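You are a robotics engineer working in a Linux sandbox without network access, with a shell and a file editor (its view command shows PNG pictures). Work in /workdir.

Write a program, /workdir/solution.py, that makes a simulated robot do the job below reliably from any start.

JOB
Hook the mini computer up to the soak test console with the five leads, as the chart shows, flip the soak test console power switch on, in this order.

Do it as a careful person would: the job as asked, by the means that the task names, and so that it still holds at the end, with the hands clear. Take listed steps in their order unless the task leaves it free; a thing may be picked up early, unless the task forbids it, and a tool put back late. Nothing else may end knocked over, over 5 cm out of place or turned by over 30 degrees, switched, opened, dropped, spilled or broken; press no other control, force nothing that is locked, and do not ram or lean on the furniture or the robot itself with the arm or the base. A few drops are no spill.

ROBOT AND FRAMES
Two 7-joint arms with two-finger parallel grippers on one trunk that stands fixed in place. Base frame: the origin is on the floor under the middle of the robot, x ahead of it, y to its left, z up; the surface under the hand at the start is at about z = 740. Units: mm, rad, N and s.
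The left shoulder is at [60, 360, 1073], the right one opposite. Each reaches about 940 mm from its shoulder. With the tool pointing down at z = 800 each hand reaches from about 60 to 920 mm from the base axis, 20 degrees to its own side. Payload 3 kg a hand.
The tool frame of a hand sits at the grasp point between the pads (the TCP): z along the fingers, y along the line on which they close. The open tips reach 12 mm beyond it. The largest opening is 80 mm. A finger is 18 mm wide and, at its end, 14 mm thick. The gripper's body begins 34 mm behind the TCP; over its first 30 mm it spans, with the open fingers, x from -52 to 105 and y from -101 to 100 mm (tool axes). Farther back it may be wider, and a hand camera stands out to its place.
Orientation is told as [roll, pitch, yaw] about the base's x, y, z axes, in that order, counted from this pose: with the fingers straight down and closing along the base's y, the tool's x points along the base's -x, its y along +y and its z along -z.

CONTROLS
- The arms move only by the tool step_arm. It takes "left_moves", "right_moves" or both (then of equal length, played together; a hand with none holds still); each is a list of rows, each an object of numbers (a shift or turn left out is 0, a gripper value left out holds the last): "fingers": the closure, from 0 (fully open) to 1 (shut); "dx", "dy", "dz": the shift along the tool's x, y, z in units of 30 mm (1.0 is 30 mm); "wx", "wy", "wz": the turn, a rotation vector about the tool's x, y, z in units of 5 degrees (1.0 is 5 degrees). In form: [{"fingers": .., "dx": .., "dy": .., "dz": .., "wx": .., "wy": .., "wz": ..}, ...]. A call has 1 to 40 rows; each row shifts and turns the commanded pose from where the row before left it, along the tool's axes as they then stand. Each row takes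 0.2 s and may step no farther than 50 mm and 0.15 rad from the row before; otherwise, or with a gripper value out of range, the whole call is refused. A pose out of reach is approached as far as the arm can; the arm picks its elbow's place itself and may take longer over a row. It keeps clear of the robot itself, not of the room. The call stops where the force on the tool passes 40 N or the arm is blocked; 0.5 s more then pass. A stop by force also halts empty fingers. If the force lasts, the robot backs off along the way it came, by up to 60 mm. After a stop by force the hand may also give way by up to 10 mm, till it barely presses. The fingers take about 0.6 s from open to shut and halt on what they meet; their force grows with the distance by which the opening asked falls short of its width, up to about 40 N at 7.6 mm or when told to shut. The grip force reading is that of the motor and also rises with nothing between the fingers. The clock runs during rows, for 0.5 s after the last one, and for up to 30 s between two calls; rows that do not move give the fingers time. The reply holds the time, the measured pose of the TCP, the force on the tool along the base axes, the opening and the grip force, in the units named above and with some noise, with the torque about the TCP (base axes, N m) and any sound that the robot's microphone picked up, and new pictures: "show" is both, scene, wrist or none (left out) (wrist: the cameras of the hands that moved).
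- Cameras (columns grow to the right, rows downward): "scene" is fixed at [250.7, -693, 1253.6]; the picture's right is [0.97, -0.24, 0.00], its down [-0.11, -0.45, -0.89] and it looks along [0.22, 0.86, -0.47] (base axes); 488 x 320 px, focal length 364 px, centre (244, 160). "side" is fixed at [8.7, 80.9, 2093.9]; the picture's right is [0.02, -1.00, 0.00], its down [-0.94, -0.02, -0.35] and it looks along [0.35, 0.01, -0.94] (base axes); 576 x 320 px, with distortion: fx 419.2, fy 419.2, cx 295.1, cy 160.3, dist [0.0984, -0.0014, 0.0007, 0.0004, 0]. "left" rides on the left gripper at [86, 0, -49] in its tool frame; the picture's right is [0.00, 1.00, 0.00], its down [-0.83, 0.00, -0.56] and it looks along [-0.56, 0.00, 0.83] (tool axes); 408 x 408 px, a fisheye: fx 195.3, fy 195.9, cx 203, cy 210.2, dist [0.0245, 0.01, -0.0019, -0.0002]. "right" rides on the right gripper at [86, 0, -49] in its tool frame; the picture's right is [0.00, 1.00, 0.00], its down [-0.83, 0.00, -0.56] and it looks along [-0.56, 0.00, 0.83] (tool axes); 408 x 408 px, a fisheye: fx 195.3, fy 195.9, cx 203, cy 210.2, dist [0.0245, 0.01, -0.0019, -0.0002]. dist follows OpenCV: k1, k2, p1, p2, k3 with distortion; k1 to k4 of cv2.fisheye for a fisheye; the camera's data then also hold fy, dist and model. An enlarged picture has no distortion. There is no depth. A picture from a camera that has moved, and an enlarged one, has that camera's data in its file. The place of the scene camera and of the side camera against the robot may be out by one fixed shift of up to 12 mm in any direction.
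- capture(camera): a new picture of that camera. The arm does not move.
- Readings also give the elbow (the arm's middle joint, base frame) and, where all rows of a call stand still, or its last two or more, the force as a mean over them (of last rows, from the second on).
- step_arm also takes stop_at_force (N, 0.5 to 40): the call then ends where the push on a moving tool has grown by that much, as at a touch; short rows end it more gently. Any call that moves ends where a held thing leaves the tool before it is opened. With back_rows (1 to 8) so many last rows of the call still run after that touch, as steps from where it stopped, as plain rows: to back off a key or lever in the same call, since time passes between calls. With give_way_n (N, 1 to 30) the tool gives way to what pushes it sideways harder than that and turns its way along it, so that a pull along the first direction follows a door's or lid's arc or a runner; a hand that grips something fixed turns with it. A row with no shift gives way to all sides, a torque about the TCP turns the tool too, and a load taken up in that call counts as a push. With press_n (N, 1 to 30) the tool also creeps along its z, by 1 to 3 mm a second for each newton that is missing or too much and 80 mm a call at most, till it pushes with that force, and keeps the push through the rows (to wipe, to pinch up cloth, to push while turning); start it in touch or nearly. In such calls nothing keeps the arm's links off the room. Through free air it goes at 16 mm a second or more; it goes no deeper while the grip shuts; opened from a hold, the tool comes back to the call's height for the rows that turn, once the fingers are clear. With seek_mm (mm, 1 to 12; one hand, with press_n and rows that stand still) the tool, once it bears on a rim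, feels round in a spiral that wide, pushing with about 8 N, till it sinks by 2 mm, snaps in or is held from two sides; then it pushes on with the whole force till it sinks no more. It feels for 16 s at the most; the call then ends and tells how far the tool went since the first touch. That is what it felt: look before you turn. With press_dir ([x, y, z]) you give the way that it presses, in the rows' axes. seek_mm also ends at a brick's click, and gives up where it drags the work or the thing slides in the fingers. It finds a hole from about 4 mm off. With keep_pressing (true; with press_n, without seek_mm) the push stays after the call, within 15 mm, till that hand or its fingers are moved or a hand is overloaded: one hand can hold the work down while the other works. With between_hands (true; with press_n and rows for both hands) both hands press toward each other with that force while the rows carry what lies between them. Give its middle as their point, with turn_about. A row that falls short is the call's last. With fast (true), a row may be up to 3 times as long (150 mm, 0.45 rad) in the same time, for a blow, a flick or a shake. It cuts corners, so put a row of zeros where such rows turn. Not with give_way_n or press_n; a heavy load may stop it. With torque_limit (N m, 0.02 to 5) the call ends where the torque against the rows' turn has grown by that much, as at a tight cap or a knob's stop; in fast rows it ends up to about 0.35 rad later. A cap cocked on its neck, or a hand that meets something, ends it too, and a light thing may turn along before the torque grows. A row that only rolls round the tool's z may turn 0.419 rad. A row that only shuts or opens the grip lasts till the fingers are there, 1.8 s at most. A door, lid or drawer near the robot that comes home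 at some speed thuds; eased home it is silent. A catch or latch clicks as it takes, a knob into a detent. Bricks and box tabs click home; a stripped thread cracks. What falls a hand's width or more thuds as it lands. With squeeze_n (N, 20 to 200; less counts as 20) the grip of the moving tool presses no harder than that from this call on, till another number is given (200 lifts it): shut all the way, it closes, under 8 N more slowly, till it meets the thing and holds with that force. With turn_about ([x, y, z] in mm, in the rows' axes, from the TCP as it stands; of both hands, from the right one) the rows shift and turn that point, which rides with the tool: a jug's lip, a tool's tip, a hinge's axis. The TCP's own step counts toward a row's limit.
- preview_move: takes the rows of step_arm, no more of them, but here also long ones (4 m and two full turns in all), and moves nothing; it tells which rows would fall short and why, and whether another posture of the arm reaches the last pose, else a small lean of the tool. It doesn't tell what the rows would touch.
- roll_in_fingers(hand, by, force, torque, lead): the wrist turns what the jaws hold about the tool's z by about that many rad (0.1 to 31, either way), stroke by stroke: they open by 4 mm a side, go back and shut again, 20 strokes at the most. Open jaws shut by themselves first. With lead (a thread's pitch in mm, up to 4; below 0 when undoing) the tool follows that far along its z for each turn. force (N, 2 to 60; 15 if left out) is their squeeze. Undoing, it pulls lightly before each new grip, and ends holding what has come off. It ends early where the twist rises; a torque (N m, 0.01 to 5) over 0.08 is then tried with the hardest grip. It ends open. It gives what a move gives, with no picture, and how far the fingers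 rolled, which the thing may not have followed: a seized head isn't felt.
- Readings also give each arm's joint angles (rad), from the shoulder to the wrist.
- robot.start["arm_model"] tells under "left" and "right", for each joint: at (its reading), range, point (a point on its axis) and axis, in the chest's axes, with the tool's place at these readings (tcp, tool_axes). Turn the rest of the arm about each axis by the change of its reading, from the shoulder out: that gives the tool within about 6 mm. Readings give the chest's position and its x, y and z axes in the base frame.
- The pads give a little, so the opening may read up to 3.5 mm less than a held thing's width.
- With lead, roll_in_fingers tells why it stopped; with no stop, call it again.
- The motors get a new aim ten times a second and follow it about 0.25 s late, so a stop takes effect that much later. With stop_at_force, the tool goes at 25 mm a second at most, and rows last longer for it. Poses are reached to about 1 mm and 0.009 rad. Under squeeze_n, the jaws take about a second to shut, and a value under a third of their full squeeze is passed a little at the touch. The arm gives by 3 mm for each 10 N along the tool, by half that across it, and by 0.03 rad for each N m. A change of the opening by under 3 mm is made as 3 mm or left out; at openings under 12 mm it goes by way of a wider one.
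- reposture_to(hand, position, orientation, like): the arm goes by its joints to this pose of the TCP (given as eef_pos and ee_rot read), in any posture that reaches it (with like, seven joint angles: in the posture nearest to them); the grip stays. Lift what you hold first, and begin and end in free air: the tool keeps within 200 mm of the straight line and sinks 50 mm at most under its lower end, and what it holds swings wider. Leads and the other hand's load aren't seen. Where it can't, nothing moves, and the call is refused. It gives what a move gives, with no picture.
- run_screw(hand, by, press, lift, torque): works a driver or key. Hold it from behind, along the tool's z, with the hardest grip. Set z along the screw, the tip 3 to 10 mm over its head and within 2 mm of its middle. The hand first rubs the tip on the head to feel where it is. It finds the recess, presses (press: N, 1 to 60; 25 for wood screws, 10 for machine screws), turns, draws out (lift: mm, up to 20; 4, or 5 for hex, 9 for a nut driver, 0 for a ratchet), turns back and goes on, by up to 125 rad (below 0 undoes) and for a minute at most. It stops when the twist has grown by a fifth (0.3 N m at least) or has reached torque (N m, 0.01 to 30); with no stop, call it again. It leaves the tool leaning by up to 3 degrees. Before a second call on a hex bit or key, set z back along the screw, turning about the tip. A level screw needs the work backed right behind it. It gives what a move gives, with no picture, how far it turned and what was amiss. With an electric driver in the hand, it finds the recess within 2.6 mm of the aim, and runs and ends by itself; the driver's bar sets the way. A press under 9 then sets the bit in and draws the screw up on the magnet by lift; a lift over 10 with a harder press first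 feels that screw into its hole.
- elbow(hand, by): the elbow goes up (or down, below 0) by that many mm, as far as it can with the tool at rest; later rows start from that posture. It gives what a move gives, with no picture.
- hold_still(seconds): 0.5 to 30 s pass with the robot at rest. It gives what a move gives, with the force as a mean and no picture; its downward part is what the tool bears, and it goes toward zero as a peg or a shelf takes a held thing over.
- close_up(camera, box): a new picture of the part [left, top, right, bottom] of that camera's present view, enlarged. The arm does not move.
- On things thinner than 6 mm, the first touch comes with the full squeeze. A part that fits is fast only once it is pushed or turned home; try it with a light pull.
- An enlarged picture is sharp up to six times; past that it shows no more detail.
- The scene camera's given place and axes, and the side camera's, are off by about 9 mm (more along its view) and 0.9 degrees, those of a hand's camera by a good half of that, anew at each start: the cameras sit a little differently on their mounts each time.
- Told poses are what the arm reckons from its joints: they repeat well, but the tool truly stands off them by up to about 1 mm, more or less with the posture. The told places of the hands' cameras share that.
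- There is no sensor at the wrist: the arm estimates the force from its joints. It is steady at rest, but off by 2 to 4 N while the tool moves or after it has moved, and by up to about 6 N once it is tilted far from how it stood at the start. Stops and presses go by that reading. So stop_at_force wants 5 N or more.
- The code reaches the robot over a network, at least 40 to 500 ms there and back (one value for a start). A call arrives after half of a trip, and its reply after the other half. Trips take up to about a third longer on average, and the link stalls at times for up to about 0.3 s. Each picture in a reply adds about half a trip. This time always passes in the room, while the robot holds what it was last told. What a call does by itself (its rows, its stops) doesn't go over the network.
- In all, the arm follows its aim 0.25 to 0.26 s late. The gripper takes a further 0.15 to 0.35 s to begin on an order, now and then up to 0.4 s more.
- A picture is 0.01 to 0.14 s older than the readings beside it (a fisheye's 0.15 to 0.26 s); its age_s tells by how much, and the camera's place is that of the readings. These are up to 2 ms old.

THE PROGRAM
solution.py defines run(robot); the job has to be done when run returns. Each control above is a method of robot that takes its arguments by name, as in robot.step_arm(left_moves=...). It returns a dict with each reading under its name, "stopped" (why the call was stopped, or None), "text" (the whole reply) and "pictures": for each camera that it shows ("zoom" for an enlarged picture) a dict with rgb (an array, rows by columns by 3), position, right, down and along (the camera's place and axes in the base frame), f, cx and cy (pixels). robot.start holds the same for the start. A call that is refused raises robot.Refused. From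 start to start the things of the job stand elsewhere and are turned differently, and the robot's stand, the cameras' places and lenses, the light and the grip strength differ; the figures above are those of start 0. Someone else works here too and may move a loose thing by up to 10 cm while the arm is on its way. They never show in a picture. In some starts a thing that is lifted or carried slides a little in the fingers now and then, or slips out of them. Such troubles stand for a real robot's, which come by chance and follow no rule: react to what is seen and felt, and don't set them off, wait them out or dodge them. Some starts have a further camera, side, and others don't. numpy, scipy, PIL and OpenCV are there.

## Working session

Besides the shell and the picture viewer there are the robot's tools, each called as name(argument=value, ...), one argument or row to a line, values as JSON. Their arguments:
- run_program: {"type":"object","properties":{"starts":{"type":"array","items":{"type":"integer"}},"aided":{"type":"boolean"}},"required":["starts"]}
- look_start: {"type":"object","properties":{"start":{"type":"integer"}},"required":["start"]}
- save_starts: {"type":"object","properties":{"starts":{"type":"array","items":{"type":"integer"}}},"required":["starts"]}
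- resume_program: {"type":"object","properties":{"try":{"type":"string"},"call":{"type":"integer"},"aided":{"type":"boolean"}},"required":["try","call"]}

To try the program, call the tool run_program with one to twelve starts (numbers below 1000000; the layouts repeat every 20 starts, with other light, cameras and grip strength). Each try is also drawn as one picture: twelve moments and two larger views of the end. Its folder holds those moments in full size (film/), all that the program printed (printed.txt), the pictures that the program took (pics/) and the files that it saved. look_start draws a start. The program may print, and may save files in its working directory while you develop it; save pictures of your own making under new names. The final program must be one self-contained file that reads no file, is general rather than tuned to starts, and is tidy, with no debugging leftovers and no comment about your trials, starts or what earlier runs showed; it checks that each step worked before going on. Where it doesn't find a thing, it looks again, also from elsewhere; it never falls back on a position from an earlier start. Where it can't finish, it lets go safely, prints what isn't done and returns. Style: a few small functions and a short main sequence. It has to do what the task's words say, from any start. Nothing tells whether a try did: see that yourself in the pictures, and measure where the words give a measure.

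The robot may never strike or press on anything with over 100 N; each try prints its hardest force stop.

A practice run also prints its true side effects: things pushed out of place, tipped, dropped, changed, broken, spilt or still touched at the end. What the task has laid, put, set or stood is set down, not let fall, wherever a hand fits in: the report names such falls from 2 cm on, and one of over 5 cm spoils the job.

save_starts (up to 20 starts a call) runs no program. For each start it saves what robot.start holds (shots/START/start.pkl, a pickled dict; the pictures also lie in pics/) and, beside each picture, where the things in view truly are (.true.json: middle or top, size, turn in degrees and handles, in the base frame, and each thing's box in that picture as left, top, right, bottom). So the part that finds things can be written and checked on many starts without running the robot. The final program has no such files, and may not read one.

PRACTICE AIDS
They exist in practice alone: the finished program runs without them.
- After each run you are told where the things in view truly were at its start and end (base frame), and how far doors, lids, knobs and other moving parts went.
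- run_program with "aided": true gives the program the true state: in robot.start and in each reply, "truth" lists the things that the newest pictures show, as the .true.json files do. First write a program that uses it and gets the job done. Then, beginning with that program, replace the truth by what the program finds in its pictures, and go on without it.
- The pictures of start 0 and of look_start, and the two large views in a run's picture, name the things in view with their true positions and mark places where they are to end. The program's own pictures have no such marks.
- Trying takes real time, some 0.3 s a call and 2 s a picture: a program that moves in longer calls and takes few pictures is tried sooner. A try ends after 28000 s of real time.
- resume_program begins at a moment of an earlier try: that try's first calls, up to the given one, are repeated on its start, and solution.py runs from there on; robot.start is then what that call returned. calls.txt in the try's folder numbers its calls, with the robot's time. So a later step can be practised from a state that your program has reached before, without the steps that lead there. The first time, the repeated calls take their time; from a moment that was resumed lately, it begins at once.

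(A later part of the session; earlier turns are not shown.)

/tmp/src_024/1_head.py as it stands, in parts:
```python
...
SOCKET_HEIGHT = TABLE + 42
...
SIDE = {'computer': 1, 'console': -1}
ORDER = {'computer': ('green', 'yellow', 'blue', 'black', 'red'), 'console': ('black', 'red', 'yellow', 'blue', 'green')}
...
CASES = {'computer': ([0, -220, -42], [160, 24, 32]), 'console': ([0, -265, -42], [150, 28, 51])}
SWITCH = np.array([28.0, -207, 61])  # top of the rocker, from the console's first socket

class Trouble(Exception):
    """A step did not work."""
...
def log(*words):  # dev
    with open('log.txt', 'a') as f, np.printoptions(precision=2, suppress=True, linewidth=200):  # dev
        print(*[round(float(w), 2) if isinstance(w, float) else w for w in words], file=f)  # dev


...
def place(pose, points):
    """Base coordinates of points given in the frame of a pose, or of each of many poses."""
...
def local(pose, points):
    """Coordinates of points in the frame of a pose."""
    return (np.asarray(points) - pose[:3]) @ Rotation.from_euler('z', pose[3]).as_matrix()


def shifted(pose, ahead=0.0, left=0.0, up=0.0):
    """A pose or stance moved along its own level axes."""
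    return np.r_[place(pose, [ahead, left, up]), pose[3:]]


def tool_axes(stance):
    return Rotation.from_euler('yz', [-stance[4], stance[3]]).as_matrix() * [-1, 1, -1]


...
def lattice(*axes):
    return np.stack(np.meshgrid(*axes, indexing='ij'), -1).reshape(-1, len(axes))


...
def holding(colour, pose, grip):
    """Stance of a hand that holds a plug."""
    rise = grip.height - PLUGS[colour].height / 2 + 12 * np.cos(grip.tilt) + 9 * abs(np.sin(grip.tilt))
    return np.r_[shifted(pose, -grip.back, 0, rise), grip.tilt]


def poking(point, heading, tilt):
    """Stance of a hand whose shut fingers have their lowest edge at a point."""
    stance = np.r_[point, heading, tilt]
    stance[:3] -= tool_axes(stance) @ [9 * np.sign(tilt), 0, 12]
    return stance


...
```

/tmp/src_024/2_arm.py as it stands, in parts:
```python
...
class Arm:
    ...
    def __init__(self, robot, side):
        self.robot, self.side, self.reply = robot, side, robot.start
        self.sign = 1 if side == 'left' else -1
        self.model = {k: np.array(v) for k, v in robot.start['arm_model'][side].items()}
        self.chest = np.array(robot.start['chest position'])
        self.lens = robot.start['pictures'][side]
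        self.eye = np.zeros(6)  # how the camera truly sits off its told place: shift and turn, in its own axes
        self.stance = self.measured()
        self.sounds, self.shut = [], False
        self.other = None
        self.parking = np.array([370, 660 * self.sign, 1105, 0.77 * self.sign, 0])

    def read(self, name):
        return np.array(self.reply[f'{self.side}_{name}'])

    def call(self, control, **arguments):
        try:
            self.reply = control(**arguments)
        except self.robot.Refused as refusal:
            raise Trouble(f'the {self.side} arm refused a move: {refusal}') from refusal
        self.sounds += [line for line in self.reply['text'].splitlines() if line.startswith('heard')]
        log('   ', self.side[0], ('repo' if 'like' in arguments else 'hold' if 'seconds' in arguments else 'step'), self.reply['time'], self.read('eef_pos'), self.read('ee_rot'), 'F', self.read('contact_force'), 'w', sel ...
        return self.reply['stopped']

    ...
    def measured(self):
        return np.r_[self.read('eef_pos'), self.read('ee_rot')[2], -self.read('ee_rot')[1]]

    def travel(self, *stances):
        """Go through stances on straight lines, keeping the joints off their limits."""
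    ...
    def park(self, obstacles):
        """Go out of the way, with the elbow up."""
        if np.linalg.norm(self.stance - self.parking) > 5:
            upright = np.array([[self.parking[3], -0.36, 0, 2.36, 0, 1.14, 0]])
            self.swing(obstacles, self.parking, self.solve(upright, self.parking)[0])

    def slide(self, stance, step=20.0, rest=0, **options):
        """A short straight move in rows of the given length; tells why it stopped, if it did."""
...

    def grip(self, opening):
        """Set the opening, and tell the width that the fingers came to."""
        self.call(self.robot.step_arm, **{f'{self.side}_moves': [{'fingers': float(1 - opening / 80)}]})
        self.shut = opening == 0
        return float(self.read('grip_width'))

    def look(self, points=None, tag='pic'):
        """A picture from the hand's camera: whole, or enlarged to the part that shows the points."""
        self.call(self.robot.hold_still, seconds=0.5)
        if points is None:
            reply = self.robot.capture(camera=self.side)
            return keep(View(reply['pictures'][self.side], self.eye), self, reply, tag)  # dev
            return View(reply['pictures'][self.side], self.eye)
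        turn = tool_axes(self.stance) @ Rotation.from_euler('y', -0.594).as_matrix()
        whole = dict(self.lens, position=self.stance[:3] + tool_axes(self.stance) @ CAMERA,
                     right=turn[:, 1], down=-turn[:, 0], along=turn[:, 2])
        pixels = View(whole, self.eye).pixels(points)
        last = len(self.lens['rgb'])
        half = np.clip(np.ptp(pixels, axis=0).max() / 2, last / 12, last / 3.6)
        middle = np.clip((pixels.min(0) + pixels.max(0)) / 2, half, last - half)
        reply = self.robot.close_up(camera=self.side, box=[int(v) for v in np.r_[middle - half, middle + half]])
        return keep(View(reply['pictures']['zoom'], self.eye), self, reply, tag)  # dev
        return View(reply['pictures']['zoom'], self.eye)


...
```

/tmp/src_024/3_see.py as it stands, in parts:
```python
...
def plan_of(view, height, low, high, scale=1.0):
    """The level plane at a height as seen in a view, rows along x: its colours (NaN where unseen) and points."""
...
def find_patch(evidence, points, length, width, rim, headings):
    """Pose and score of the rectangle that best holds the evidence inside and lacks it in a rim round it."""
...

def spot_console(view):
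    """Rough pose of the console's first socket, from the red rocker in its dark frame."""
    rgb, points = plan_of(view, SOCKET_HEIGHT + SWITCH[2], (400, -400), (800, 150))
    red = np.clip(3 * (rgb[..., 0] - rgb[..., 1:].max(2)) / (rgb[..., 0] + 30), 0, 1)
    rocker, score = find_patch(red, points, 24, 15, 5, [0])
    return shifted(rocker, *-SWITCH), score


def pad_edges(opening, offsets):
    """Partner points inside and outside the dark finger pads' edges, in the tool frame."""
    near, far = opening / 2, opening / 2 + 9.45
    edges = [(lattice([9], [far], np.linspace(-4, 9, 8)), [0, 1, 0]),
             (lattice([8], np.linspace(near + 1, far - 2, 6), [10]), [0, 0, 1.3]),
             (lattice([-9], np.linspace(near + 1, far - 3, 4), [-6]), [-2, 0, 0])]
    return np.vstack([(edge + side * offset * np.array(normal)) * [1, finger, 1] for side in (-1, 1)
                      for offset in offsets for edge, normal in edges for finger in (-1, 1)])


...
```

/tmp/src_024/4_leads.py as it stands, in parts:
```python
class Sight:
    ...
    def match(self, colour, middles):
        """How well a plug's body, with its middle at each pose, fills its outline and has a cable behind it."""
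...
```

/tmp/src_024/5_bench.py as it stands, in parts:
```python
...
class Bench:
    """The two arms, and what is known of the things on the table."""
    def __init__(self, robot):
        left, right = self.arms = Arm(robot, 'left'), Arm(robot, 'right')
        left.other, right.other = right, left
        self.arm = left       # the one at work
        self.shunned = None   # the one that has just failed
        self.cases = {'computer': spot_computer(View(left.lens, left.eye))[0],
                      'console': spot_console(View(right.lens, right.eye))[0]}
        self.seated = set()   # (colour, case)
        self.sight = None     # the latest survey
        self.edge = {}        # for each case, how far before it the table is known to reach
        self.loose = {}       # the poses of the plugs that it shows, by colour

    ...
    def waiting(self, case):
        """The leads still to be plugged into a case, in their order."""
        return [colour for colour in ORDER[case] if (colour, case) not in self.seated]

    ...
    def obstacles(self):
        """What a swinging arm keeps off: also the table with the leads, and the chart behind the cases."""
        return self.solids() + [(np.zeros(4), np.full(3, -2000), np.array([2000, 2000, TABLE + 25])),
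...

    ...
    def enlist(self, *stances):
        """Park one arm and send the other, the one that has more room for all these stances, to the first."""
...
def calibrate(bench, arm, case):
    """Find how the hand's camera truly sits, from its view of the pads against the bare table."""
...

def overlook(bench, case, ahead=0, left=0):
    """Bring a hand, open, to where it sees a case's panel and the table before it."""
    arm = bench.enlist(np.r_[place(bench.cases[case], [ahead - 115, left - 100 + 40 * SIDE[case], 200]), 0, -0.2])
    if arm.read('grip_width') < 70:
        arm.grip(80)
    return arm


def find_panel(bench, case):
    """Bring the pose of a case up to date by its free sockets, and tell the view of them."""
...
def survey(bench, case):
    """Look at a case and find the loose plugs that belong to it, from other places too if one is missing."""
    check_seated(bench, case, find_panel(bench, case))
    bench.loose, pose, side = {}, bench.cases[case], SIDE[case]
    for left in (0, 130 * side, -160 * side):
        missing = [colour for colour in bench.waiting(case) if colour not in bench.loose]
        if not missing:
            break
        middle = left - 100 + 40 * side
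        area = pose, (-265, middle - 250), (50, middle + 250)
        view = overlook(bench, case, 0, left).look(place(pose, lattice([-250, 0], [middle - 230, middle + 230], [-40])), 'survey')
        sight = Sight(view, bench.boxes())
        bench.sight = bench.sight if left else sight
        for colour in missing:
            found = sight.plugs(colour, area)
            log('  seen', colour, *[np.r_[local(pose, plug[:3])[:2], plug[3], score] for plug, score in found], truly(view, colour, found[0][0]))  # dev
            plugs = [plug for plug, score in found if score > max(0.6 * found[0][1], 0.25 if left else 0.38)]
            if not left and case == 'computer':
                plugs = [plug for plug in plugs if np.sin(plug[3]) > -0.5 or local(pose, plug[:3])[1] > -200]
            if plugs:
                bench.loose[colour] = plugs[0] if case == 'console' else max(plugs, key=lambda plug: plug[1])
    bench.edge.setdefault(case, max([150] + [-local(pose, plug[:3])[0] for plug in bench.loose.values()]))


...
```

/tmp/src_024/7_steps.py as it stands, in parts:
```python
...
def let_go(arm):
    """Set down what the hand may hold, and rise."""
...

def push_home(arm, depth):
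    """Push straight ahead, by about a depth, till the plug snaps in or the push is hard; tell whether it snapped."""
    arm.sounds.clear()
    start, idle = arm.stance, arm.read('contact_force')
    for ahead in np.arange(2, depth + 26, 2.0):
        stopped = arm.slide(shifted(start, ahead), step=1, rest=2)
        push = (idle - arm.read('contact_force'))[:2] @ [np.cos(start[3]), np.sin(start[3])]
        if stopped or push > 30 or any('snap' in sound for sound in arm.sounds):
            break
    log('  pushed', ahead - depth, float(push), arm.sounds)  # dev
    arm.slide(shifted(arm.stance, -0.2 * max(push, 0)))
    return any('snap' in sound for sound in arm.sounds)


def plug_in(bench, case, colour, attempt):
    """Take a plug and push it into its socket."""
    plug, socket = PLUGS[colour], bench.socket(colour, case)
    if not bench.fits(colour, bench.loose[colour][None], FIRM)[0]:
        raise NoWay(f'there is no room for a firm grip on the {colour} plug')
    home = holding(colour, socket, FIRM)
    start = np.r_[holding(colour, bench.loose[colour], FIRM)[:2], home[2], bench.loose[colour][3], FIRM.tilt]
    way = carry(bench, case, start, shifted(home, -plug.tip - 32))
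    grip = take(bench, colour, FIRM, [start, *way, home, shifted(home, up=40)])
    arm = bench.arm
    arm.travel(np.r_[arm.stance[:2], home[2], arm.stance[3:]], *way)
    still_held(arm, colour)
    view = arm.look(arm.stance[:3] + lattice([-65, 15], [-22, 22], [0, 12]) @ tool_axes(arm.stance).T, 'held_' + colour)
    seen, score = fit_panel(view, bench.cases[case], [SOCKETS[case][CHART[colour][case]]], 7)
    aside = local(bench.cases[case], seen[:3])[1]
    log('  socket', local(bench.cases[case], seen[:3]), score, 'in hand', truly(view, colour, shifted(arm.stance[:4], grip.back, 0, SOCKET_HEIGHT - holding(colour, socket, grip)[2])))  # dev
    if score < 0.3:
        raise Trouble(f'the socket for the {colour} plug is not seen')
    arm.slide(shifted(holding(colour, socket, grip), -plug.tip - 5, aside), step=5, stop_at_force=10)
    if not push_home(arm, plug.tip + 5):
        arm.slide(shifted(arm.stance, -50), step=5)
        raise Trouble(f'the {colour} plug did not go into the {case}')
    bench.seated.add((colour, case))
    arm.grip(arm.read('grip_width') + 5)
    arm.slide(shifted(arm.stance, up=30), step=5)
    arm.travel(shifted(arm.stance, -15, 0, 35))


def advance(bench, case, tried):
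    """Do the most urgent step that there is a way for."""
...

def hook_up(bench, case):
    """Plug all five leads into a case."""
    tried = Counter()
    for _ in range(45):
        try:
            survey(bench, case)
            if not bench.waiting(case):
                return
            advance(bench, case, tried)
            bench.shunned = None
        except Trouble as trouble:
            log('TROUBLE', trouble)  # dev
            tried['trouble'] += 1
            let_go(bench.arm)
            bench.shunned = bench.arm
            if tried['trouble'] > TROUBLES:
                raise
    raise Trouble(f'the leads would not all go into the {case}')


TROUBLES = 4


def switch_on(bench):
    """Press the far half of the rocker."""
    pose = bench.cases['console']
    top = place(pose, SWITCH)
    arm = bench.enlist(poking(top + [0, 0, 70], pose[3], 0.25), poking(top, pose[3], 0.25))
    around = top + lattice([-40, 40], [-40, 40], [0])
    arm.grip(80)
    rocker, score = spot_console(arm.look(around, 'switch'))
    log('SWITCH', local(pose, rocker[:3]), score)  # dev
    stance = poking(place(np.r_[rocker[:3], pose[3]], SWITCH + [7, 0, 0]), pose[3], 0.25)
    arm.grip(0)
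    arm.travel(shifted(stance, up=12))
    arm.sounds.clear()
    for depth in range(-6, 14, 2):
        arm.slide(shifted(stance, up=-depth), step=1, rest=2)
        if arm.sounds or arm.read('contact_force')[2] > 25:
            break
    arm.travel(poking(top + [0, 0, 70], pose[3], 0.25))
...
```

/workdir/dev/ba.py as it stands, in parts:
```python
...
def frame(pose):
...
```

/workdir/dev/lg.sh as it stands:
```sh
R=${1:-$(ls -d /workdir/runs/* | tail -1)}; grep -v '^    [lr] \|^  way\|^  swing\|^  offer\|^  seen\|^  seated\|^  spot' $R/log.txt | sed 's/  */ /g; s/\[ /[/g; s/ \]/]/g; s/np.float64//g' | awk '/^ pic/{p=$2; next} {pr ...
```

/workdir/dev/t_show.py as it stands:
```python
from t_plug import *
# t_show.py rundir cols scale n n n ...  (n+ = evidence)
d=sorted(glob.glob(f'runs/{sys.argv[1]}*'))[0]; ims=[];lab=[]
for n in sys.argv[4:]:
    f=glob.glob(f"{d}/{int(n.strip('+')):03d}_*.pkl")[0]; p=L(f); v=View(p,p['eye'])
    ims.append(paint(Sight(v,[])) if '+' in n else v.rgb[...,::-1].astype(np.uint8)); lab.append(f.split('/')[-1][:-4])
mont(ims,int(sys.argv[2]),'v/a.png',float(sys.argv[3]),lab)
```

```bash
cd /workdir; python dev/t_show.py 024 4 0.8 46 47 88 89 90 58 59 87; tail -22 runs/024_start8/log.txt | sed 's/  */ /g; s/ q \[[^]]*\]//' | cut -c1-110; python - <<'E'
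import re,collections
T=collections.Counter();N=collections.Counter();last=0;tag=''
for l in open('/workdir/runs/024_start8/log.txt'):
    m=re.match(r'    [lr] (\w+) ([\d.]+)',l)
    if m:
        k=tag+m[1]; T[k]+=float(m[2])-last; N[k]+=1; last=float(m[2]); tag=''
    elif l.startswith('  pic'): tag='after '+l.split()[2].split('_')[0]+' '
for k,v in T.most_common(9): print(k,N[k],round(v))
E
```

```text
 l step 1049.3 [ 516.9 -111.9 926.1] [-0. -0.25 -0.03] F [-2.2 0.8 0.2] w 80.0 
 l hold 1050.5 [ 517. -112. 926.2] [-0. -0.25 -0.03] F [-2.2 0.6 0.1] w 80.0 
 pic 89 switch
SWITCH [7.99 0.26 0.55] 0.61265975
 l step 1052.3 [ 517. -111.9 926.1] [-0. -0.25 -0.03] F [-2.2 0.9 0.2] w 0.0 
 l repo 1053.3 [ 532.6 -112.5 869.4] [-0. -0.25 -0.03] F [-1.1 -1.1 0.4] w 0.0 
 l step 1055.6 [ 532.6 -112.3 862.9] [-0. -0.25 -0.03] F [-0.1 -1.2 0.5] w 0.0 
 l step 1057.0 [ 532.6 -112.2 860.6] [-0. -0.25 -0.03] F [-1. -0.7 0.5] w 0.0 
 l step 1058.4 [ 532.7 -112.8 859.2] [-0. -0.25 -0.03] F [-0.7 -0.8 1.9] w 0.0 
 l step 1059.8 [ 532.7 -112.8 859.1] [-0. -0.25 -0.03] F [-1.3 0.2 4.9] w 0.0 
 l step 1061.2 [ 533.7 -112.5 858.5] [-0. -0.25 -0.03] F [0.2 0.7 7.3] w 0.0 
 l step 1062.7 [ 535.2 -112.5 856.2] [-0. -0.25 -0.03] F [ 2.3 -1.7 6.2] w 0.0 ['heard: click']
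 l repo 1063.8 [ 517.5 -111.5 926. ] [-0. -0.25 -0.03] F [-0.8 0.4 0.3] w 0.0 
 l step 1065.2 [ 517. -111.7 926.2] [ 0. -0.25 -0.03] F [-0.5 -0.2 0.3] w 80.0 
 l hold 1066.3 [ 517. -111.7 926.2] [ 0. -0.25 -0.03] F [-0.6 0.1 0.5] w 80.0 
 pic 90 switch
 swing left [ 370. 660. 1105. 0.77 0. ] 1
 way attempt 3 dist 1.79 slack 0.67 room 58.34
 l repo 1068.6 [ 552.6 22.5 1010.3] [ 0.01 -0.24 -0.09] F [-1.5 0.3 -0.9] w 80.0 
 l repo 1069.9 [ 542.2 155. 1061.2] [ 0. -0.23 -0.16] F [-1.2 0.1 0.3] w 80.0 
 l repo 1071.5 [ 530.6 443.5 1091.4] [ 0.02 -0.12 0.31] F [-1. -0.7 0.7] w 80.0 
 l repo 1073.1 [ 369.6 659.2 1104.6] [-0. 0. 0.78] F [0.2 1.3 1.4] w 80.0 
step 286 450
repo 241 339
hold 90 100
after survey repo 24 66
after hover step 24 45
after panel repo 28 42
after held step 10 20
after pads repo 2 6
after switch repo 1 2
```

View /workdir/v/a.png

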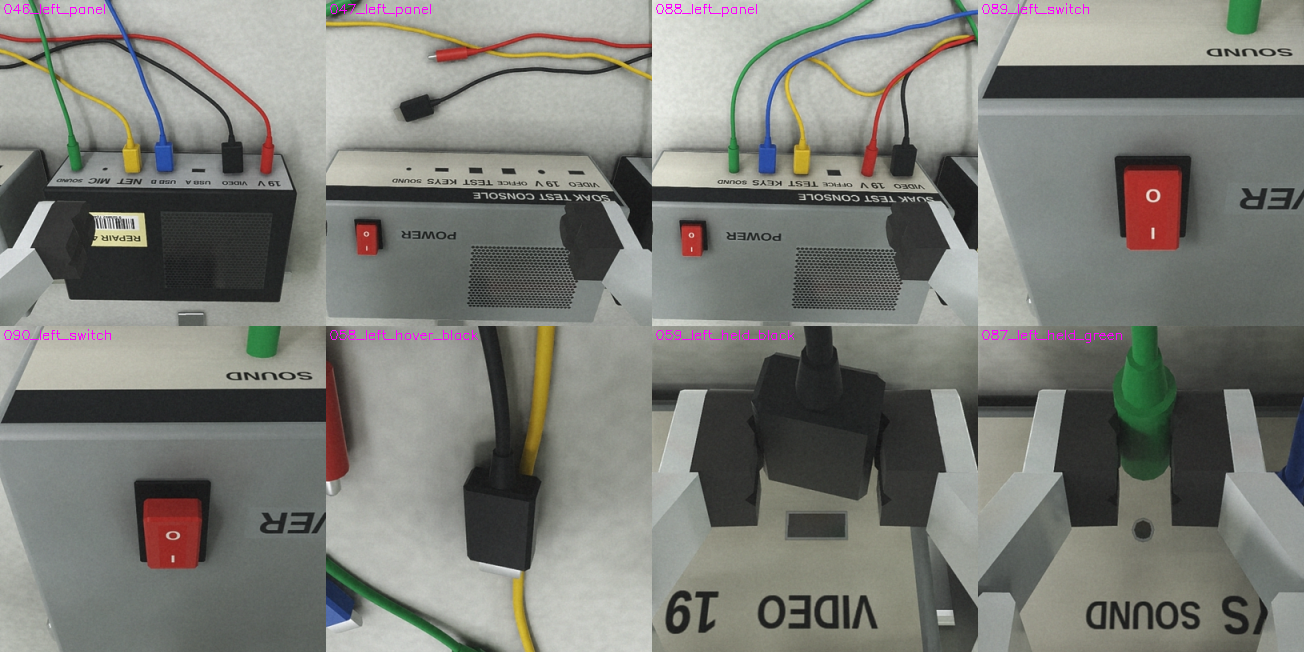

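```bash
cd /workdir
python - <<'E'
s=open('src/1_head.py').read()
s=s.replace("[28.0, -207, 61]","[33.0, -207, 63]")
open('src/1_head.py','w').write(s)

s=open('src/2_arm.py').read()
s=s.replace("self.sounds, self.shut = [], False","self.sounds, self.shut, self.settled = [], False, False")
s=s.replace("""        self.sounds += [""","""        self.settled = False
        self.sounds += [""")
s=s.replace("""        self.call(self.robot.hold_still, seconds=0.5)
""","""        if not self.settled:
            self.call(self.robot.hold_still, seconds=0.5)
        self.settled = True
""")
s=s.replace('''    def grip(self''','''    def seek(self):
        """Feel round for a hole that lies level ahead, and press into it."""
        ahead = [np.cos(self.stance[3]), np.sin(self.stance[3]), 0] @ tool_axes(self.stance)
        self.call(self.robot.step_arm, **{f'{self.side}_moves': [{}] * 3}, press_n=25, seek_mm=5, press_dir=ahead.tolist())
        log('  SEEK', local(self.stance[:4], self.read('eef_pos')), self.reply['text'][:300])  # dev
        self.stance = self.measured()

    def heard(self, sound):
        return any(sound in line for line in self.sounds)

    def grip(self''')
open('src/2_arm.py','w').write(s)

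s=open('src/3_see.py').read()
a=s.index("def spot_console("); b=s.index("def pad_edges(")
s=s[:a]+'''def redness(rgb):
    return np.clip(3 * (rgb[..., 0] - rgb[..., 1:].max(-1)) / (rgb[..., 0] + 30), 0, 1)


def spot_console(view):
    """Rough pose of the console's first socket, from the red rocker in its dark frame."""
    rgb, points = plan_of(view, SOCKET_HEIGHT + SWITCH[2], (400, -400), (800, 150))
    rocker, score = find_patch(redness(rgb), points, 24, 15, 5, [0])
    return shifted(rocker, *-SWITCH), score


'''+s[b:]
open('src/3_see.py','w').write(s)

s=open('src/5_bench.py').read()
s=s.replace('''    arm = bench.enlist(np.r_[place(bench.cases[case], [ahead - 115, left - 100 + 40 * SIDE[case], 200]), 0, -0.2])
''','''    stance = np.r_[place(bench.cases[case], [-115, left - 100 + 40 * SIDE[case], 200]), 0, -0.2]
    arm = bench.arm if np.linalg.norm((bench.arm.stance - stance) * [1, 1, 1, 500, 500]) < 25 else bench.enlist(stance)
''').replace("def overlook(bench, case, ahead=0, left=0)","def overlook(bench, case, left=0)").replace("overlook(bench, case, 0, left)","overlook(bench, case, left)")
open('src/5_bench.py','w').write(s)

s=open('src/7_steps.py').read()
a=s.index("def push_home("); b=s.index("def plug_in(")
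s=s[:a]+'''def push(arm, length, force):
    """Push straight ahead, slowly, till the push is so hard; tell whether a plug has snapped in."""
    arm.slide(shifted(arm.stance, length), step=1.1, stop_at_force=force)
    log('  pushed', force, local(arm.aim[:4], arm.read('eef_pos')), arm.read('contact_force'), arm.sounds)  # dev
    return arm.heard('snap')


def push_home(arm):
    """Push a plug into the socket before it, feeling for the hole if it does not go in; tell whether it did."""
    arm.sounds.clear()
    if push(arm, 42, 20):
        return True
    arm.slide(shifted(arm.stance, -2))
    arm.seek()
    return arm.heard('snap') or push(arm, 20, 36)


'''+s[b:]
s=s.replace("""    arm.slide(shifted(holding(colour, socket, grip), -plug.tip - 5, aside), step=5, stop_at_force=10)
    if not push_home(arm, plug.tip + 5):
""","""    arm.aim = holding(colour, socket, grip)  # dev
    socket = shifted(socket, 0, *{('blue', 'computer'): (0, -3), ('red', 'console'): (2.5, 2.5)}.get((colour, case), (0, 0))) if not attempt else socket  # dev INJECT
    arm.slide(shifted(holding(colour, socket, grip), -plug.tip - 4, aside), step=5, stop_at_force=10)
    if not push_home(arm):
""")
s=s.replace("""    bench.seated.add((colour, case))
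""","""    bench.seated.add((colour, case))
    arm.slide(shifted(arm.stance, 0.15 * min(arm.read('contact_force')[0], 0)))
""")
a=s.index("def hook_up(")
s=s[:a]+'''def hook_up(bench, case):
    """Plug all five leads into a case; tell whether there was anything to do."""
    tried = Counter()
    for _ in range(60):
        try:
            survey(bench, case)
            if not bench.waiting(case):
                return bool(tried)
            advance(bench, case, tried)
            bench.shunned = None
        except Trouble as trouble:
            log('TROUBLE', trouble)  # dev
            bench.setbacks += 1
            if bench.setbacks > PATIENCE:
                raise
            let_go(bench.arm)
            bench.shunned = bench.arm
    raise Trouble(f'the leads would not all go into the {case}')


PATIENCE = 6


def switch_on(bench):
    """Press the far half of the rocker till it clicks over, and see that it has."""
    pose, before = bench.cases['console'], None
    top = place(pose, SWITCH)
    above = poking(top + [0, 0, 60], pose[3], 0.25)
    arm = bench.enlist(above, poking(top, pose[3], 0.25))
    for force in (12, 24, 38, None):
        arm.grip(80)
        view = arm.look(top + lattice([-35, 35], [-35, 35], [0]), 'switch')
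        red = np.nan_to_num(redness(plan_of(view, top[2], top[:2] - 30, top[:2] + 30, 3)[0])) > 0.5
        rocker, score = spot_console(view)
        log('SWITCH', local(pose, rocker[:3]), score, red.sum(), arm.sounds)  # dev
        if before and (red.sum() < 0.9 * before or arm.heard('click') and red.sum() < 0.96 * before):
            return
        if score < 0.3 or not force:
            break
        before = before or red.sum()
        stance = poking(place(np.r_[rocker[:3], pose[3]], SWITCH + [7, 0, 0]), pose[3], 0.25)
        arm.grip(0)
        arm.travel(shifted(stance, up=8))
        arm.sounds.clear()
        arm.slide(shifted(stance, up=-16), step=1, stop_at_force=force)
        arm.travel(shifted(arm.stance, up=20), above)
    raise Trouble('the rocker did not go over')


'''
open('src/7_steps.py','w').write(s)
s=open('src/5_bench.py').read()
s=s.replace("""        self.shunned = None   # the one that has just failed
""","""        self.shunned = None   # the one that has just failed
        self.setbacks = 0
""")
open('src/5_bench.py','w').write(s)
E
cat > src/9_main.py <<'E'
def run(robot):
    bench = Bench(robot)
    try:
        for arm, case in zip(bench.arms, ORDER):
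            calibrate(bench, arm, case)
        find_panel(bench, 'console')
        hook_up(bench, 'computer')
        while hook_up(bench, 'console') and hook_up(bench, 'computer'):
            pass
        switch_on(bench)
    except Trouble as trouble:
        missing = [f'the {colour} lead is not in the {case}' for case in ORDER for colour in bench.waiting(case)]
        print(f'Stopped, as {trouble}. Not done:', ', '.join(missing + ['the console is not switched on']))
    except Exception:  # dev
        import traceback  # dev
        log('TROUBLE CRASH', traceback.format_exc())  # dev
        print('CRASH')  # dev
    for leave in let_go, lambda arm: arm.park(bench.obstacles()):
        with suppress(Trouble):
            leave(bench.arm)
    log('END', bench.arm.reply['time'])  # dev
E
cat > dev/sm.py <<'E'
# sm.py runprefix : one line of steps per try + anomalies
import sys,glob,re,numpy as np
def nums(s): return [float(x) for x in re.findall(r'-?\d+\.?\d*(?:e-?\d+)?',s)]
for d in sorted(glob.glob(f'/workdir/runs/{sys.argv[1]}*')):
    out=[];pic=0;notes=[]
    for l in open(d+'/log.txt'):
        l=re.sub(' +',' ',l).replace('np.float64','').strip(); w=l.split()
        if not w: continue
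        if w[0]=='pic': pic=w[1]
        elif w[0]=='STEP': out.append(('|' if w[3]=='console' and not any('|' in o for o in out) else '')+w[1][0].upper()+w[2][:3])
        elif w[0]=='TROUBLE': out.append('!'); notes.append(f'{pic}:{l[8:110]}')
        elif w[0]=='REFUSED': notes.append(f'{pic}:refused')
        elif w[0]=='SEEK': out.append('~'); notes.append(f'{pic}:seek {nums(l)[:3]}')
        elif w[0]=='END': out.append('END '+w[1])
        elif w[0]=='EYE' and nums(l)[-1]<0.5: notes.append(l)
        elif w[0]=='PANEL' and (nums(l)[-1]<0.4 or int(pic)>5 and max(map(abs,nums(l)[4:7]))>16): notes.append(f'{pic}:panel {nums(l)[4:]}')
        elif w[0]=='seated' and nums(l)[0]<0.6: notes.append(f'{pic}:{l}')
        elif w[0]=='hover':
            n=nums(l)
            if n[4]<0.5 or len(n)>8 and (abs(n[5])>4 or abs(n[6])>4 or abs(n[8])>0.12): notes.append(f'{pic}:{l}')
        elif w[0]=='seen':
            n=nums(l)
            if n[3]<0.45 or len(n)>15 and (np.hypot(*n[12:14])>10 or abs(n[15])>0.3): notes.append(f'{pic}:seen {w[1]} {n[:4]} {n[12:14]}')
        elif w[0]=='socket':
            n=nums(l)
            if n[3]<0.5 or len(n)>6 and (abs(n[4])>4 or abs(n[6])>2): notes.append(f'{pic}:{l}')
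        elif w[0]=='SWITCH': out.append('sw%d'%nums(l)[4])
        if w[0] in 'lr' and ('pop' in l or 'thud' in l): notes.append(f'{pic}:'+l[l.index('[\'heard'):])
    print(d.split('/')[-1],' '.join(out))
    for n in notes[:int(sys.argv[2]) if len(sys.argv)>2 else 12]: print('    ',n[:130])
E
dev/build.sh
```

```text
(no output)
```

run_program(
  starts=[4,13,18],
  aided=true,
)

```text
start 4: the program ran to its end; ended at 1165 s after 755 calls; force stops 1, the hardest at 68 N; side effects: none; picture: runs/025_start4/film.png
truly, at the start (base frame, mm): red power lead middle [570.0, 122.0, 742.0]; red power plug middle [566.0, 357.0, 746.0], turned 2.0 degrees; red power plug middle [579.0, -114.0, 746.0], turned -173.0 degrees; black video lead middle [606.0, 219.0, 742.0]; black video plug middle [596.0, 453.0, 745.0], turned -1.0 degrees; black video plug middle [615.0, -16.0, 745.0], turned -179.0 degrees; blue usb lead middle [432.0, 105.0, 742.0]; blue usb plug middle [413.0, 342.0, 745.0], turned 4.0 degrees; blue usb plug middle [450.0, -131.0, 745.0], turned -176.0 degrees; yellow network lead middle [548.0, 184.0, 742.0]; yellow network plug middle [551.0, 423.0, 746.0], turned 0.0 degrees; yellow network plug middle [549.0, -55.0, 746.0], turned 180.0 degrees; green sound lead middle [462.0, 223.0, 742.0]; green sound plug middle [464.0, 462.0, 745.0], turned 0.0 degrees; green sound plug middle [461.0, -15.0, 745.0], turned 180.0 degrees; soak test console power switch middle [662.0, -68.0, 839.0], turned to -0.0 degrees (shut 0.0, open 26.0)
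truly, at the end (base frame, mm): red power lead middle [538.0, 268.0, 760.0]; red power plug middle [634.0, 429.0, 782.0], turned -89.0 degrees; red power plug middle [629.0, 105.0, 782.0], turned -95.0 degrees; black video lead middle [524.0, 270.0, 755.0]; black video plug middle [632.0, 395.0, 781.0], turned -90.0 degrees; black video plug middle [630.0, 140.0, 781.0], turned -91.0 degrees; blue usb lead middle [531.0, 164.0, 766.0]; blue usb plug middle [633.0, 324.0, 782.0], turned -88.0 degrees; blue usb plug middle [622.0, 3.0, 782.0], turned -96.0 degrees; yellow network lead middle [521.0, 168.0, 758.0]; yellow network plug middle [636.0, 292.0, 782.0], turned -89.0 degrees; yellow network plug middle [627.0, 37.0, 782.0], turned -94.0 degrees; green sound lead middle [521.0, 109.0, 760.0]; green sound plug middle [637.0, 233.0, 782.0], turned -90.0 degrees; green sound plug middle [623.0, -32.0, 782.0], turned -95.0 degrees; soak test console power switch middle [667.0, -67.0, 839.0], turned to -0.0 degrees (shut 0.0, open 26.0)
truly, parts that move: soak test console power switch turns from 0 (shut) to 26 (open) degrees: -0 at the start, -0 to -0 on the way, -0 at the end
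Stopped, as the rocker did not go over. Not done: the console is not switched on

start 13: the program ran to its end; ended at 567 s after 363 calls; force stops 0; side effects: none; picture: runs/025_start13/film.png
truly, at the start (base frame, mm): red power lead middle [395.0, -48.0, 743.0]; red power plug middle [361.0, 185.0, 746.0], turned 9.0 degrees; red power plug middle [444.0, -279.0, 746.0], turned -166.0 degrees; black video lead middle [412.0, 53.0, 742.0]; black video plug middle [396.0, 289.0, 745.0], turned 4.0 degrees; black video plug middle [468.0, -174.0, 745.0], turned -154.0 degrees; blue usb lead middle [296.0, 43.0, 742.0]; blue usb plug middle [257.0, 269.0, 745.0], turned 5.0 degrees; blue usb plug middle [323.0, -184.0, 745.0], turned 170.0 degrees; yellow network lead middle [390.0, -70.0, 743.0]; yellow network plug middle [389.0, 168.0, 747.0], turned 0.0 degrees; yellow network plug middle [397.0, -310.0, 746.0], turned 180.0 degrees; green sound lead middle [292.0, -51.0, 743.0]; green sound plug middle [311.0, 186.0, 745.0], turned -6.0 degrees; green sound plug middle [272.0, -287.0, 745.0], turned 175.0 degrees; soak test console power switch middle [520.0, -231.0, 839.0], turned to -0.0 degrees (shut 0.0, open 26.0)
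truly, at the end (base frame, mm): red power lead middle [381.0, 21.0, 743.0]; red power plug middle [347.0, 255.0, 746.0], turned -6.0 degrees; red power plug middle [429.0, -212.0, 746.0], turned -172.0 degrees; black video lead middle [410.0, 50.0, 742.0]; black video plug middle [396.0, 287.0, 745.0], turned 0.0 degrees; black video plug middle [469.0, -176.0, 745.0], turned -151.0 degrees; blue usb lead middle [296.0, 42.0, 742.0]; blue usb plug middle [257.0, 269.0, 745.0], turned 5.0 degrees; blue usb plug middle [323.0, -185.0, 745.0], turned 170.0 degrees; yellow network lead middle [386.0, -71.0, 742.0]; yellow network plug middle [361.0, 166.0, 746.0], turned 7.0 degrees; yellow network plug middle [397.0, -310.0, 746.0], turned 180.0 degrees; green sound lead middle [273.0, -51.0, 744.0]; green sound plug middle [432.0, 57.0, 746.0], turned -90.0 degrees; green sound plug middle [279.0, -259.0, 746.0], turned -153.0 degrees; soak test console power switch middle [520.0, -229.0, 839.0], turned to -0.0 degrees (shut 0.0, open 26.0)
truly, parts that move: soak test console power switch turns from 0 (shut) to 26 (open) degrees: -0 at the start, -0 to -0 on the way, -0 at the end
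Stopped, as the green plug did not go into the computer. Not done: the green lead is not in the computer, the yellow lead is not in the computer, the blue lead is not in the computer, the black lead is not in the computer, the red lead is not in the computer, the black lead is not in the console, the red lead is not in the console, the yellow lead is not in the console, the blue lead is not in the console, the green lead is not in the console, the console is not switched on

start 18: the program ran to its end; ended at 733 s after 470 calls; force stops 1, the hardest at 40 N; side effects: none; picture: runs/025_start18/film.png
truly, at the start (base frame, mm): red power lead middle [407.0, 61.0, 743.0]; red power plug middle [351.0, 287.0, 753.0], turned 26.0 degrees; red power plug middle [423.0, -176.0, 746.0], turned -177.0 degrees; black video lead middle [489.0, 155.0, 742.0]; black video plug middle [496.0, 393.0, 745.0], turned -2.0 degrees; black video plug middle [481.0, -84.0, 745.0], turned 177.0 degrees; blue usb lead middle [332.0, 83.0, 742.0]; blue usb plug middle [345.0, 320.0, 745.0], turned -3.0 degrees; blue usb plug middle [320.0, -154.0, 745.0], turned 177.0 degrees; yellow network lead middle [461.0, 63.0, 742.0]; yellow network plug middle [465.0, 301.0, 746.0], turned -2.0 degrees; yellow network plug middle [460.0, -176.0, 746.0], turned 179.0 degrees; green sound lead middle [391.0, 215.0, 742.0]; green sound plug middle [432.0, 450.0, 745.0], turned -10.0 degrees; green sound plug middle [350.0, -21.0, 745.0], turned 170.0 degrees; soak test console power switch middle [573.0, -120.0, 839.0], turned to -0.0 degrees (shut 0.0, open 26.0)
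truly, at the end (base frame, mm): red power lead middle [349.0, 50.0, 744.0]; red power plug middle [301.0, 280.0, 746.0], turned 3.0 degrees; red power plug middle [424.0, -175.0, 746.0], turned -162.0 degrees; black video lead middle [484.0, 150.0, 742.0]; black video plug middle [431.0, 378.0, 745.0], turned 23.0 degrees; black video plug middle [481.0, -84.0, 745.0], turned 177.0 degrees; blue usb lead middle [289.0, 78.0, 742.0]; blue usb plug middle [335.0, 302.0, 745.0], turned -27.0 degrees; blue usb plug middle [319.0, -154.0, 745.0], turned -173.0 degrees; yellow network lead middle [454.0, 63.0, 742.0]; yellow network plug middle [431.0, 300.0, 746.0], turned 9.0 degrees; yellow network plug middle [460.0, -176.0, 746.0], turned 179.0 degrees; green sound lead middle [341.0, 66.0, 743.0]; green sound plug middle [492.0, 180.0, 750.0], turned -94.0 degrees; green sound plug middle [347.0, -146.0, 746.0], turned -158.0 degrees; soak test console power switch middle [576.0, -117.0, 839.0], turned to -0.0 degrees (shut 0.0, open 26.0)
truly, parts that move: soak test console power switch turns from 0 (shut) to 26 (open) degrees: -0 at the start, -0 to -0 on the way, -0 at the end
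Stopped, as the green plug did not go into the computer. Not done: the green lead is not in the computer, the yellow lead is not in the computer, the blue lead is not in the computer, the black lead is not in the computer, the red lead is not in the computer, the black lead is not in the console, the red lead is not in the console, the yellow lead is not in the console, the blue lead is not in the console, the green lead is not in the console, the console is not switched on
```

```bash
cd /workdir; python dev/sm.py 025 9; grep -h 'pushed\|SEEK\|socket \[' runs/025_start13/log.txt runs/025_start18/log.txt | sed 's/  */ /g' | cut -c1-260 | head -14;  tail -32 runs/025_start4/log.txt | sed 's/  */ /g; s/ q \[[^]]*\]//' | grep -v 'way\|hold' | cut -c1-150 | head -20
```

```text
025_start13 Mgre Mred ! Mred ! Ryel Sgre Pgre ~ ! Sgre Pgre ~ ! Sgre Pgre ~ ! Sgre Pgre ~ ! Sgre Mgre Pgre ~ ! END 566.6
     9:the hand came down on something
     12:the left arm was stopped: stopped (left hand): the held thing left the tool; the commanded pose is now
     22:seek [8.41, -4.26, 0.2]
     22:the green plug did not go into the computer
     29:seek [4.3, 0.96, -0.57]
     29:the green plug did not go into the computer
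     36:seek [3.63, -2.03, -1.48]
     36:the green plug did not go into the computer
     43:seek [3.33, 3.22, -0.79]
025_start18 Ryel Pgre ~ ! Sgre Rbla Sgre Pgre ~ ! Sgre Mgre Pgre ~ ! Sgre Pgre ~ ! Sgre Mgre Pgre ~ ! Sgre ! Pgre ~ ! END 733.3
     10:seek [3.18, 2.41, 13.39]
     10:the green plug did not go into the computer
     12:seen green [-47.66, -197.64, -0.1, 0.38] [-6.04, 2.29]
     13:hover green [3.1 2.12 0. ] 0.01 0.7637603 truly [-9.15 0.25 4.5 -0.01]
     23:seek [10.39, 2.09, 0.33]
     23:the green plug did not go into the computer
     25:seen green [-49.43, -198.23, -0.06, 0.39] [-5.34, 2.19]
     26:hover green [1.22 2.71 0. ] 0.13 0.6898032 truly [-6.57 0.36 3.5 -0.12]
     28:seen green [-57.37, -233.99, -0.08, 0.32] [-3.46, 0.38]
025_start4 Ryel Rred Sgre Pgre Pyel Sblu Pblu ~ Mred Pbla Mbla ! Pbla Mbla Pbla Sred Pred |Rred Mblu ! Mblu Mgre Ryel Mblu Mblu Mred Rbla ! Rbla ! Rbla ! Rbla Sbla Pbla ~ Sred Pred ~ Syel Pyel Sblu Pblu Sgre Pgre sw5981 sw6009 sw6007 sw6005 END 1164.6
     27:seek [7.02, 2.02, 1.19]
     33:hover black [-9.18 -0.8 0. ] -0.05 0.5880521 truly [ 8.27 0.66 -0.5 0.03]
     33:the left arm was stopped: stopped (left hand): the force on the tool passed its limit at 68 N (the rea
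     50:seen black [-24.84, -82.73, 1.58, 0.52] [-40.48, -8.89]
     54:hover blue [-0.24 0.22 0. ] 0.0 0.46909833 truly [0.44 1.05 0. 0.01]
     54:the hand came down on something
     57:hover blue [-1.4 -0.16 0. ] 0.0 0.4777525 truly [-0.15 -0.19 0. 0. ]
     66:hover blue [ 4.67 -1.06 0. ] -0.01 0.54389966 truly [-4.12 0.31 4. 0.01]
     75:hover black [-10.94 -10.48 0. ] -0.5 0.39504382 truly [ 2.08 17.22 -0.5 0.67]
 socket [ 7.72 0.2 -0.42] 0.6773733 in hand [-3.17 0.02 1. -0. ]
 pushed 20 [ 3.76 0.2 -1. ] [ 0.9 -0.8 0.5] []
 SEEK [ 8.41 -4.26 0.2 ] time: 200.6
 pushed 36 [10.82 -3.41 -0.1 ] [-3.9 0.3 1.4] []
 socket [ 1.78 -2.36 -1. ] 0.5368937 in hand [-1.77 -0.83 -1. 0.02]
 pushed 20 [ 3.52 -4.14 -0.07] [-1.6 -1.4 -0.5] []
 SEEK [ 4.3 0.96 -0.57] time: 277.8
 pushed 36 [ 6.02 -1.41 -0.57] [-3.3 0.6 -0.2] []
 socket [ 4.74 -0.07 -1.45] 0.68182003 in hand [-3.13 -0.74 1. 0. ]
 pushed 20 [ 7.07 -0.98 -1.38] [0.5 0.7 0.7] []
 SEEK [ 3.63 -2.03 -1.48] time: 360.0
 pushed 36 [ 9. -2.02 -1.78] [-3.1 0.3 0.1] []
 socket [-0.24 -2.54 -1.17] 0.5666634 in hand [-2.43 0.12 1. -0.01]
 pushed 20 [ 2.7 -3.63 -1.19] [-0.8 -1.7 -2.6] []
SWITCH [-8.52 -0.57 -1.54] 0.61515486 5981 ['heard: snap']
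 l step 1123.4 [667.2 -68.7 920.6] [ 0. -0.25 -0.09] F [ 1.9 -1.7 -1.5] w 0.0 
 l repo 1124.5 [665.6 -69.6 867.1] [ 0. -0.25 -0.09] F [ 1.6 -0.8 -0.6] w 0.0 
 l step 1128.6 [665.4 -69.1 856.8] [ 0. -0.25 -0.09] F [ 2. -1.2 0. ] w 0.0 stopped in row 17 (left hand): the force on the tool changed by as much as
 l repo 1129.6 [665.7 -69.2 877. ] [ 0. -0.25 -0.09] F [ 1.6 -1.4 -0.9] w 0.0 
 l repo 1130.7 [667.1 -68.5 919.8] [ 0. -0.25 -0.09] F [ 1.7 -0.9 -1.2] w 0.0 
 l step 1132.4 [666.8 -69. 920.5] [ 0. -0.25 -0.09] F [ 0.3 -1.5 -1.5] w 79.9 
 pic 123 switch
SWITCH [-8.52 -0.57 -1.54] 0.6179549 6009 []
 l step 1135.8 [666.7 -69. 920.5] [ 0. -0.25 -0.09] F [ 0.4 -1.5 -1.5] w 0.0 
 l repo 1137.0 [665.6 -69.2 867.2] [ 0. -0.25 -0.09] F [ 1.2 0.1 -0.2] w 0.0 
 l step 1142.6 [666. -69.8 857. ] [ 0. -0.25 -0.09] F [0.4 0.1 1.2] w 0.0 stopped in row 24 (left hand): the force on the tool changed by as much as w
 l repo 1143.6 [665.3 -69.2 876.2] [ 0. -0.25 -0.09] F [ 2.6 0.3 -0.9] w 0.0 
 l repo 1144.8 [666.5 -69.1 921. ] [ 0. -0.25 -0.09] F [ 1.8 -0.4 -1.1] w 0.0 
 l step 1146.3 [666.6 -69.2 920.7] [ 0. -0.25 -0.09] F [ 2. -0.5 -1.2] w 79.9 
 pic 124 switch
SWITCH [-8.52 -0.57 -1.54] 0.6178644 6007 []
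 l step 1149.7 [666.6 -69.2 920.7] [ 0. -0.25 -0.09] F [ 1.8 -0.4 -1.1] w 0.0 
 l repo 1150.8 [665.6 -69.6 867.4] [ 0. -0.25 -0.09] F [ 1.5 -0.5 -0.7] w 0.0 
 l step 1156.3 [666.6 -69.4 857.1] [-0. -0.25 -0.09] F [-8.5 8.7 24.7] w 0.0 
```

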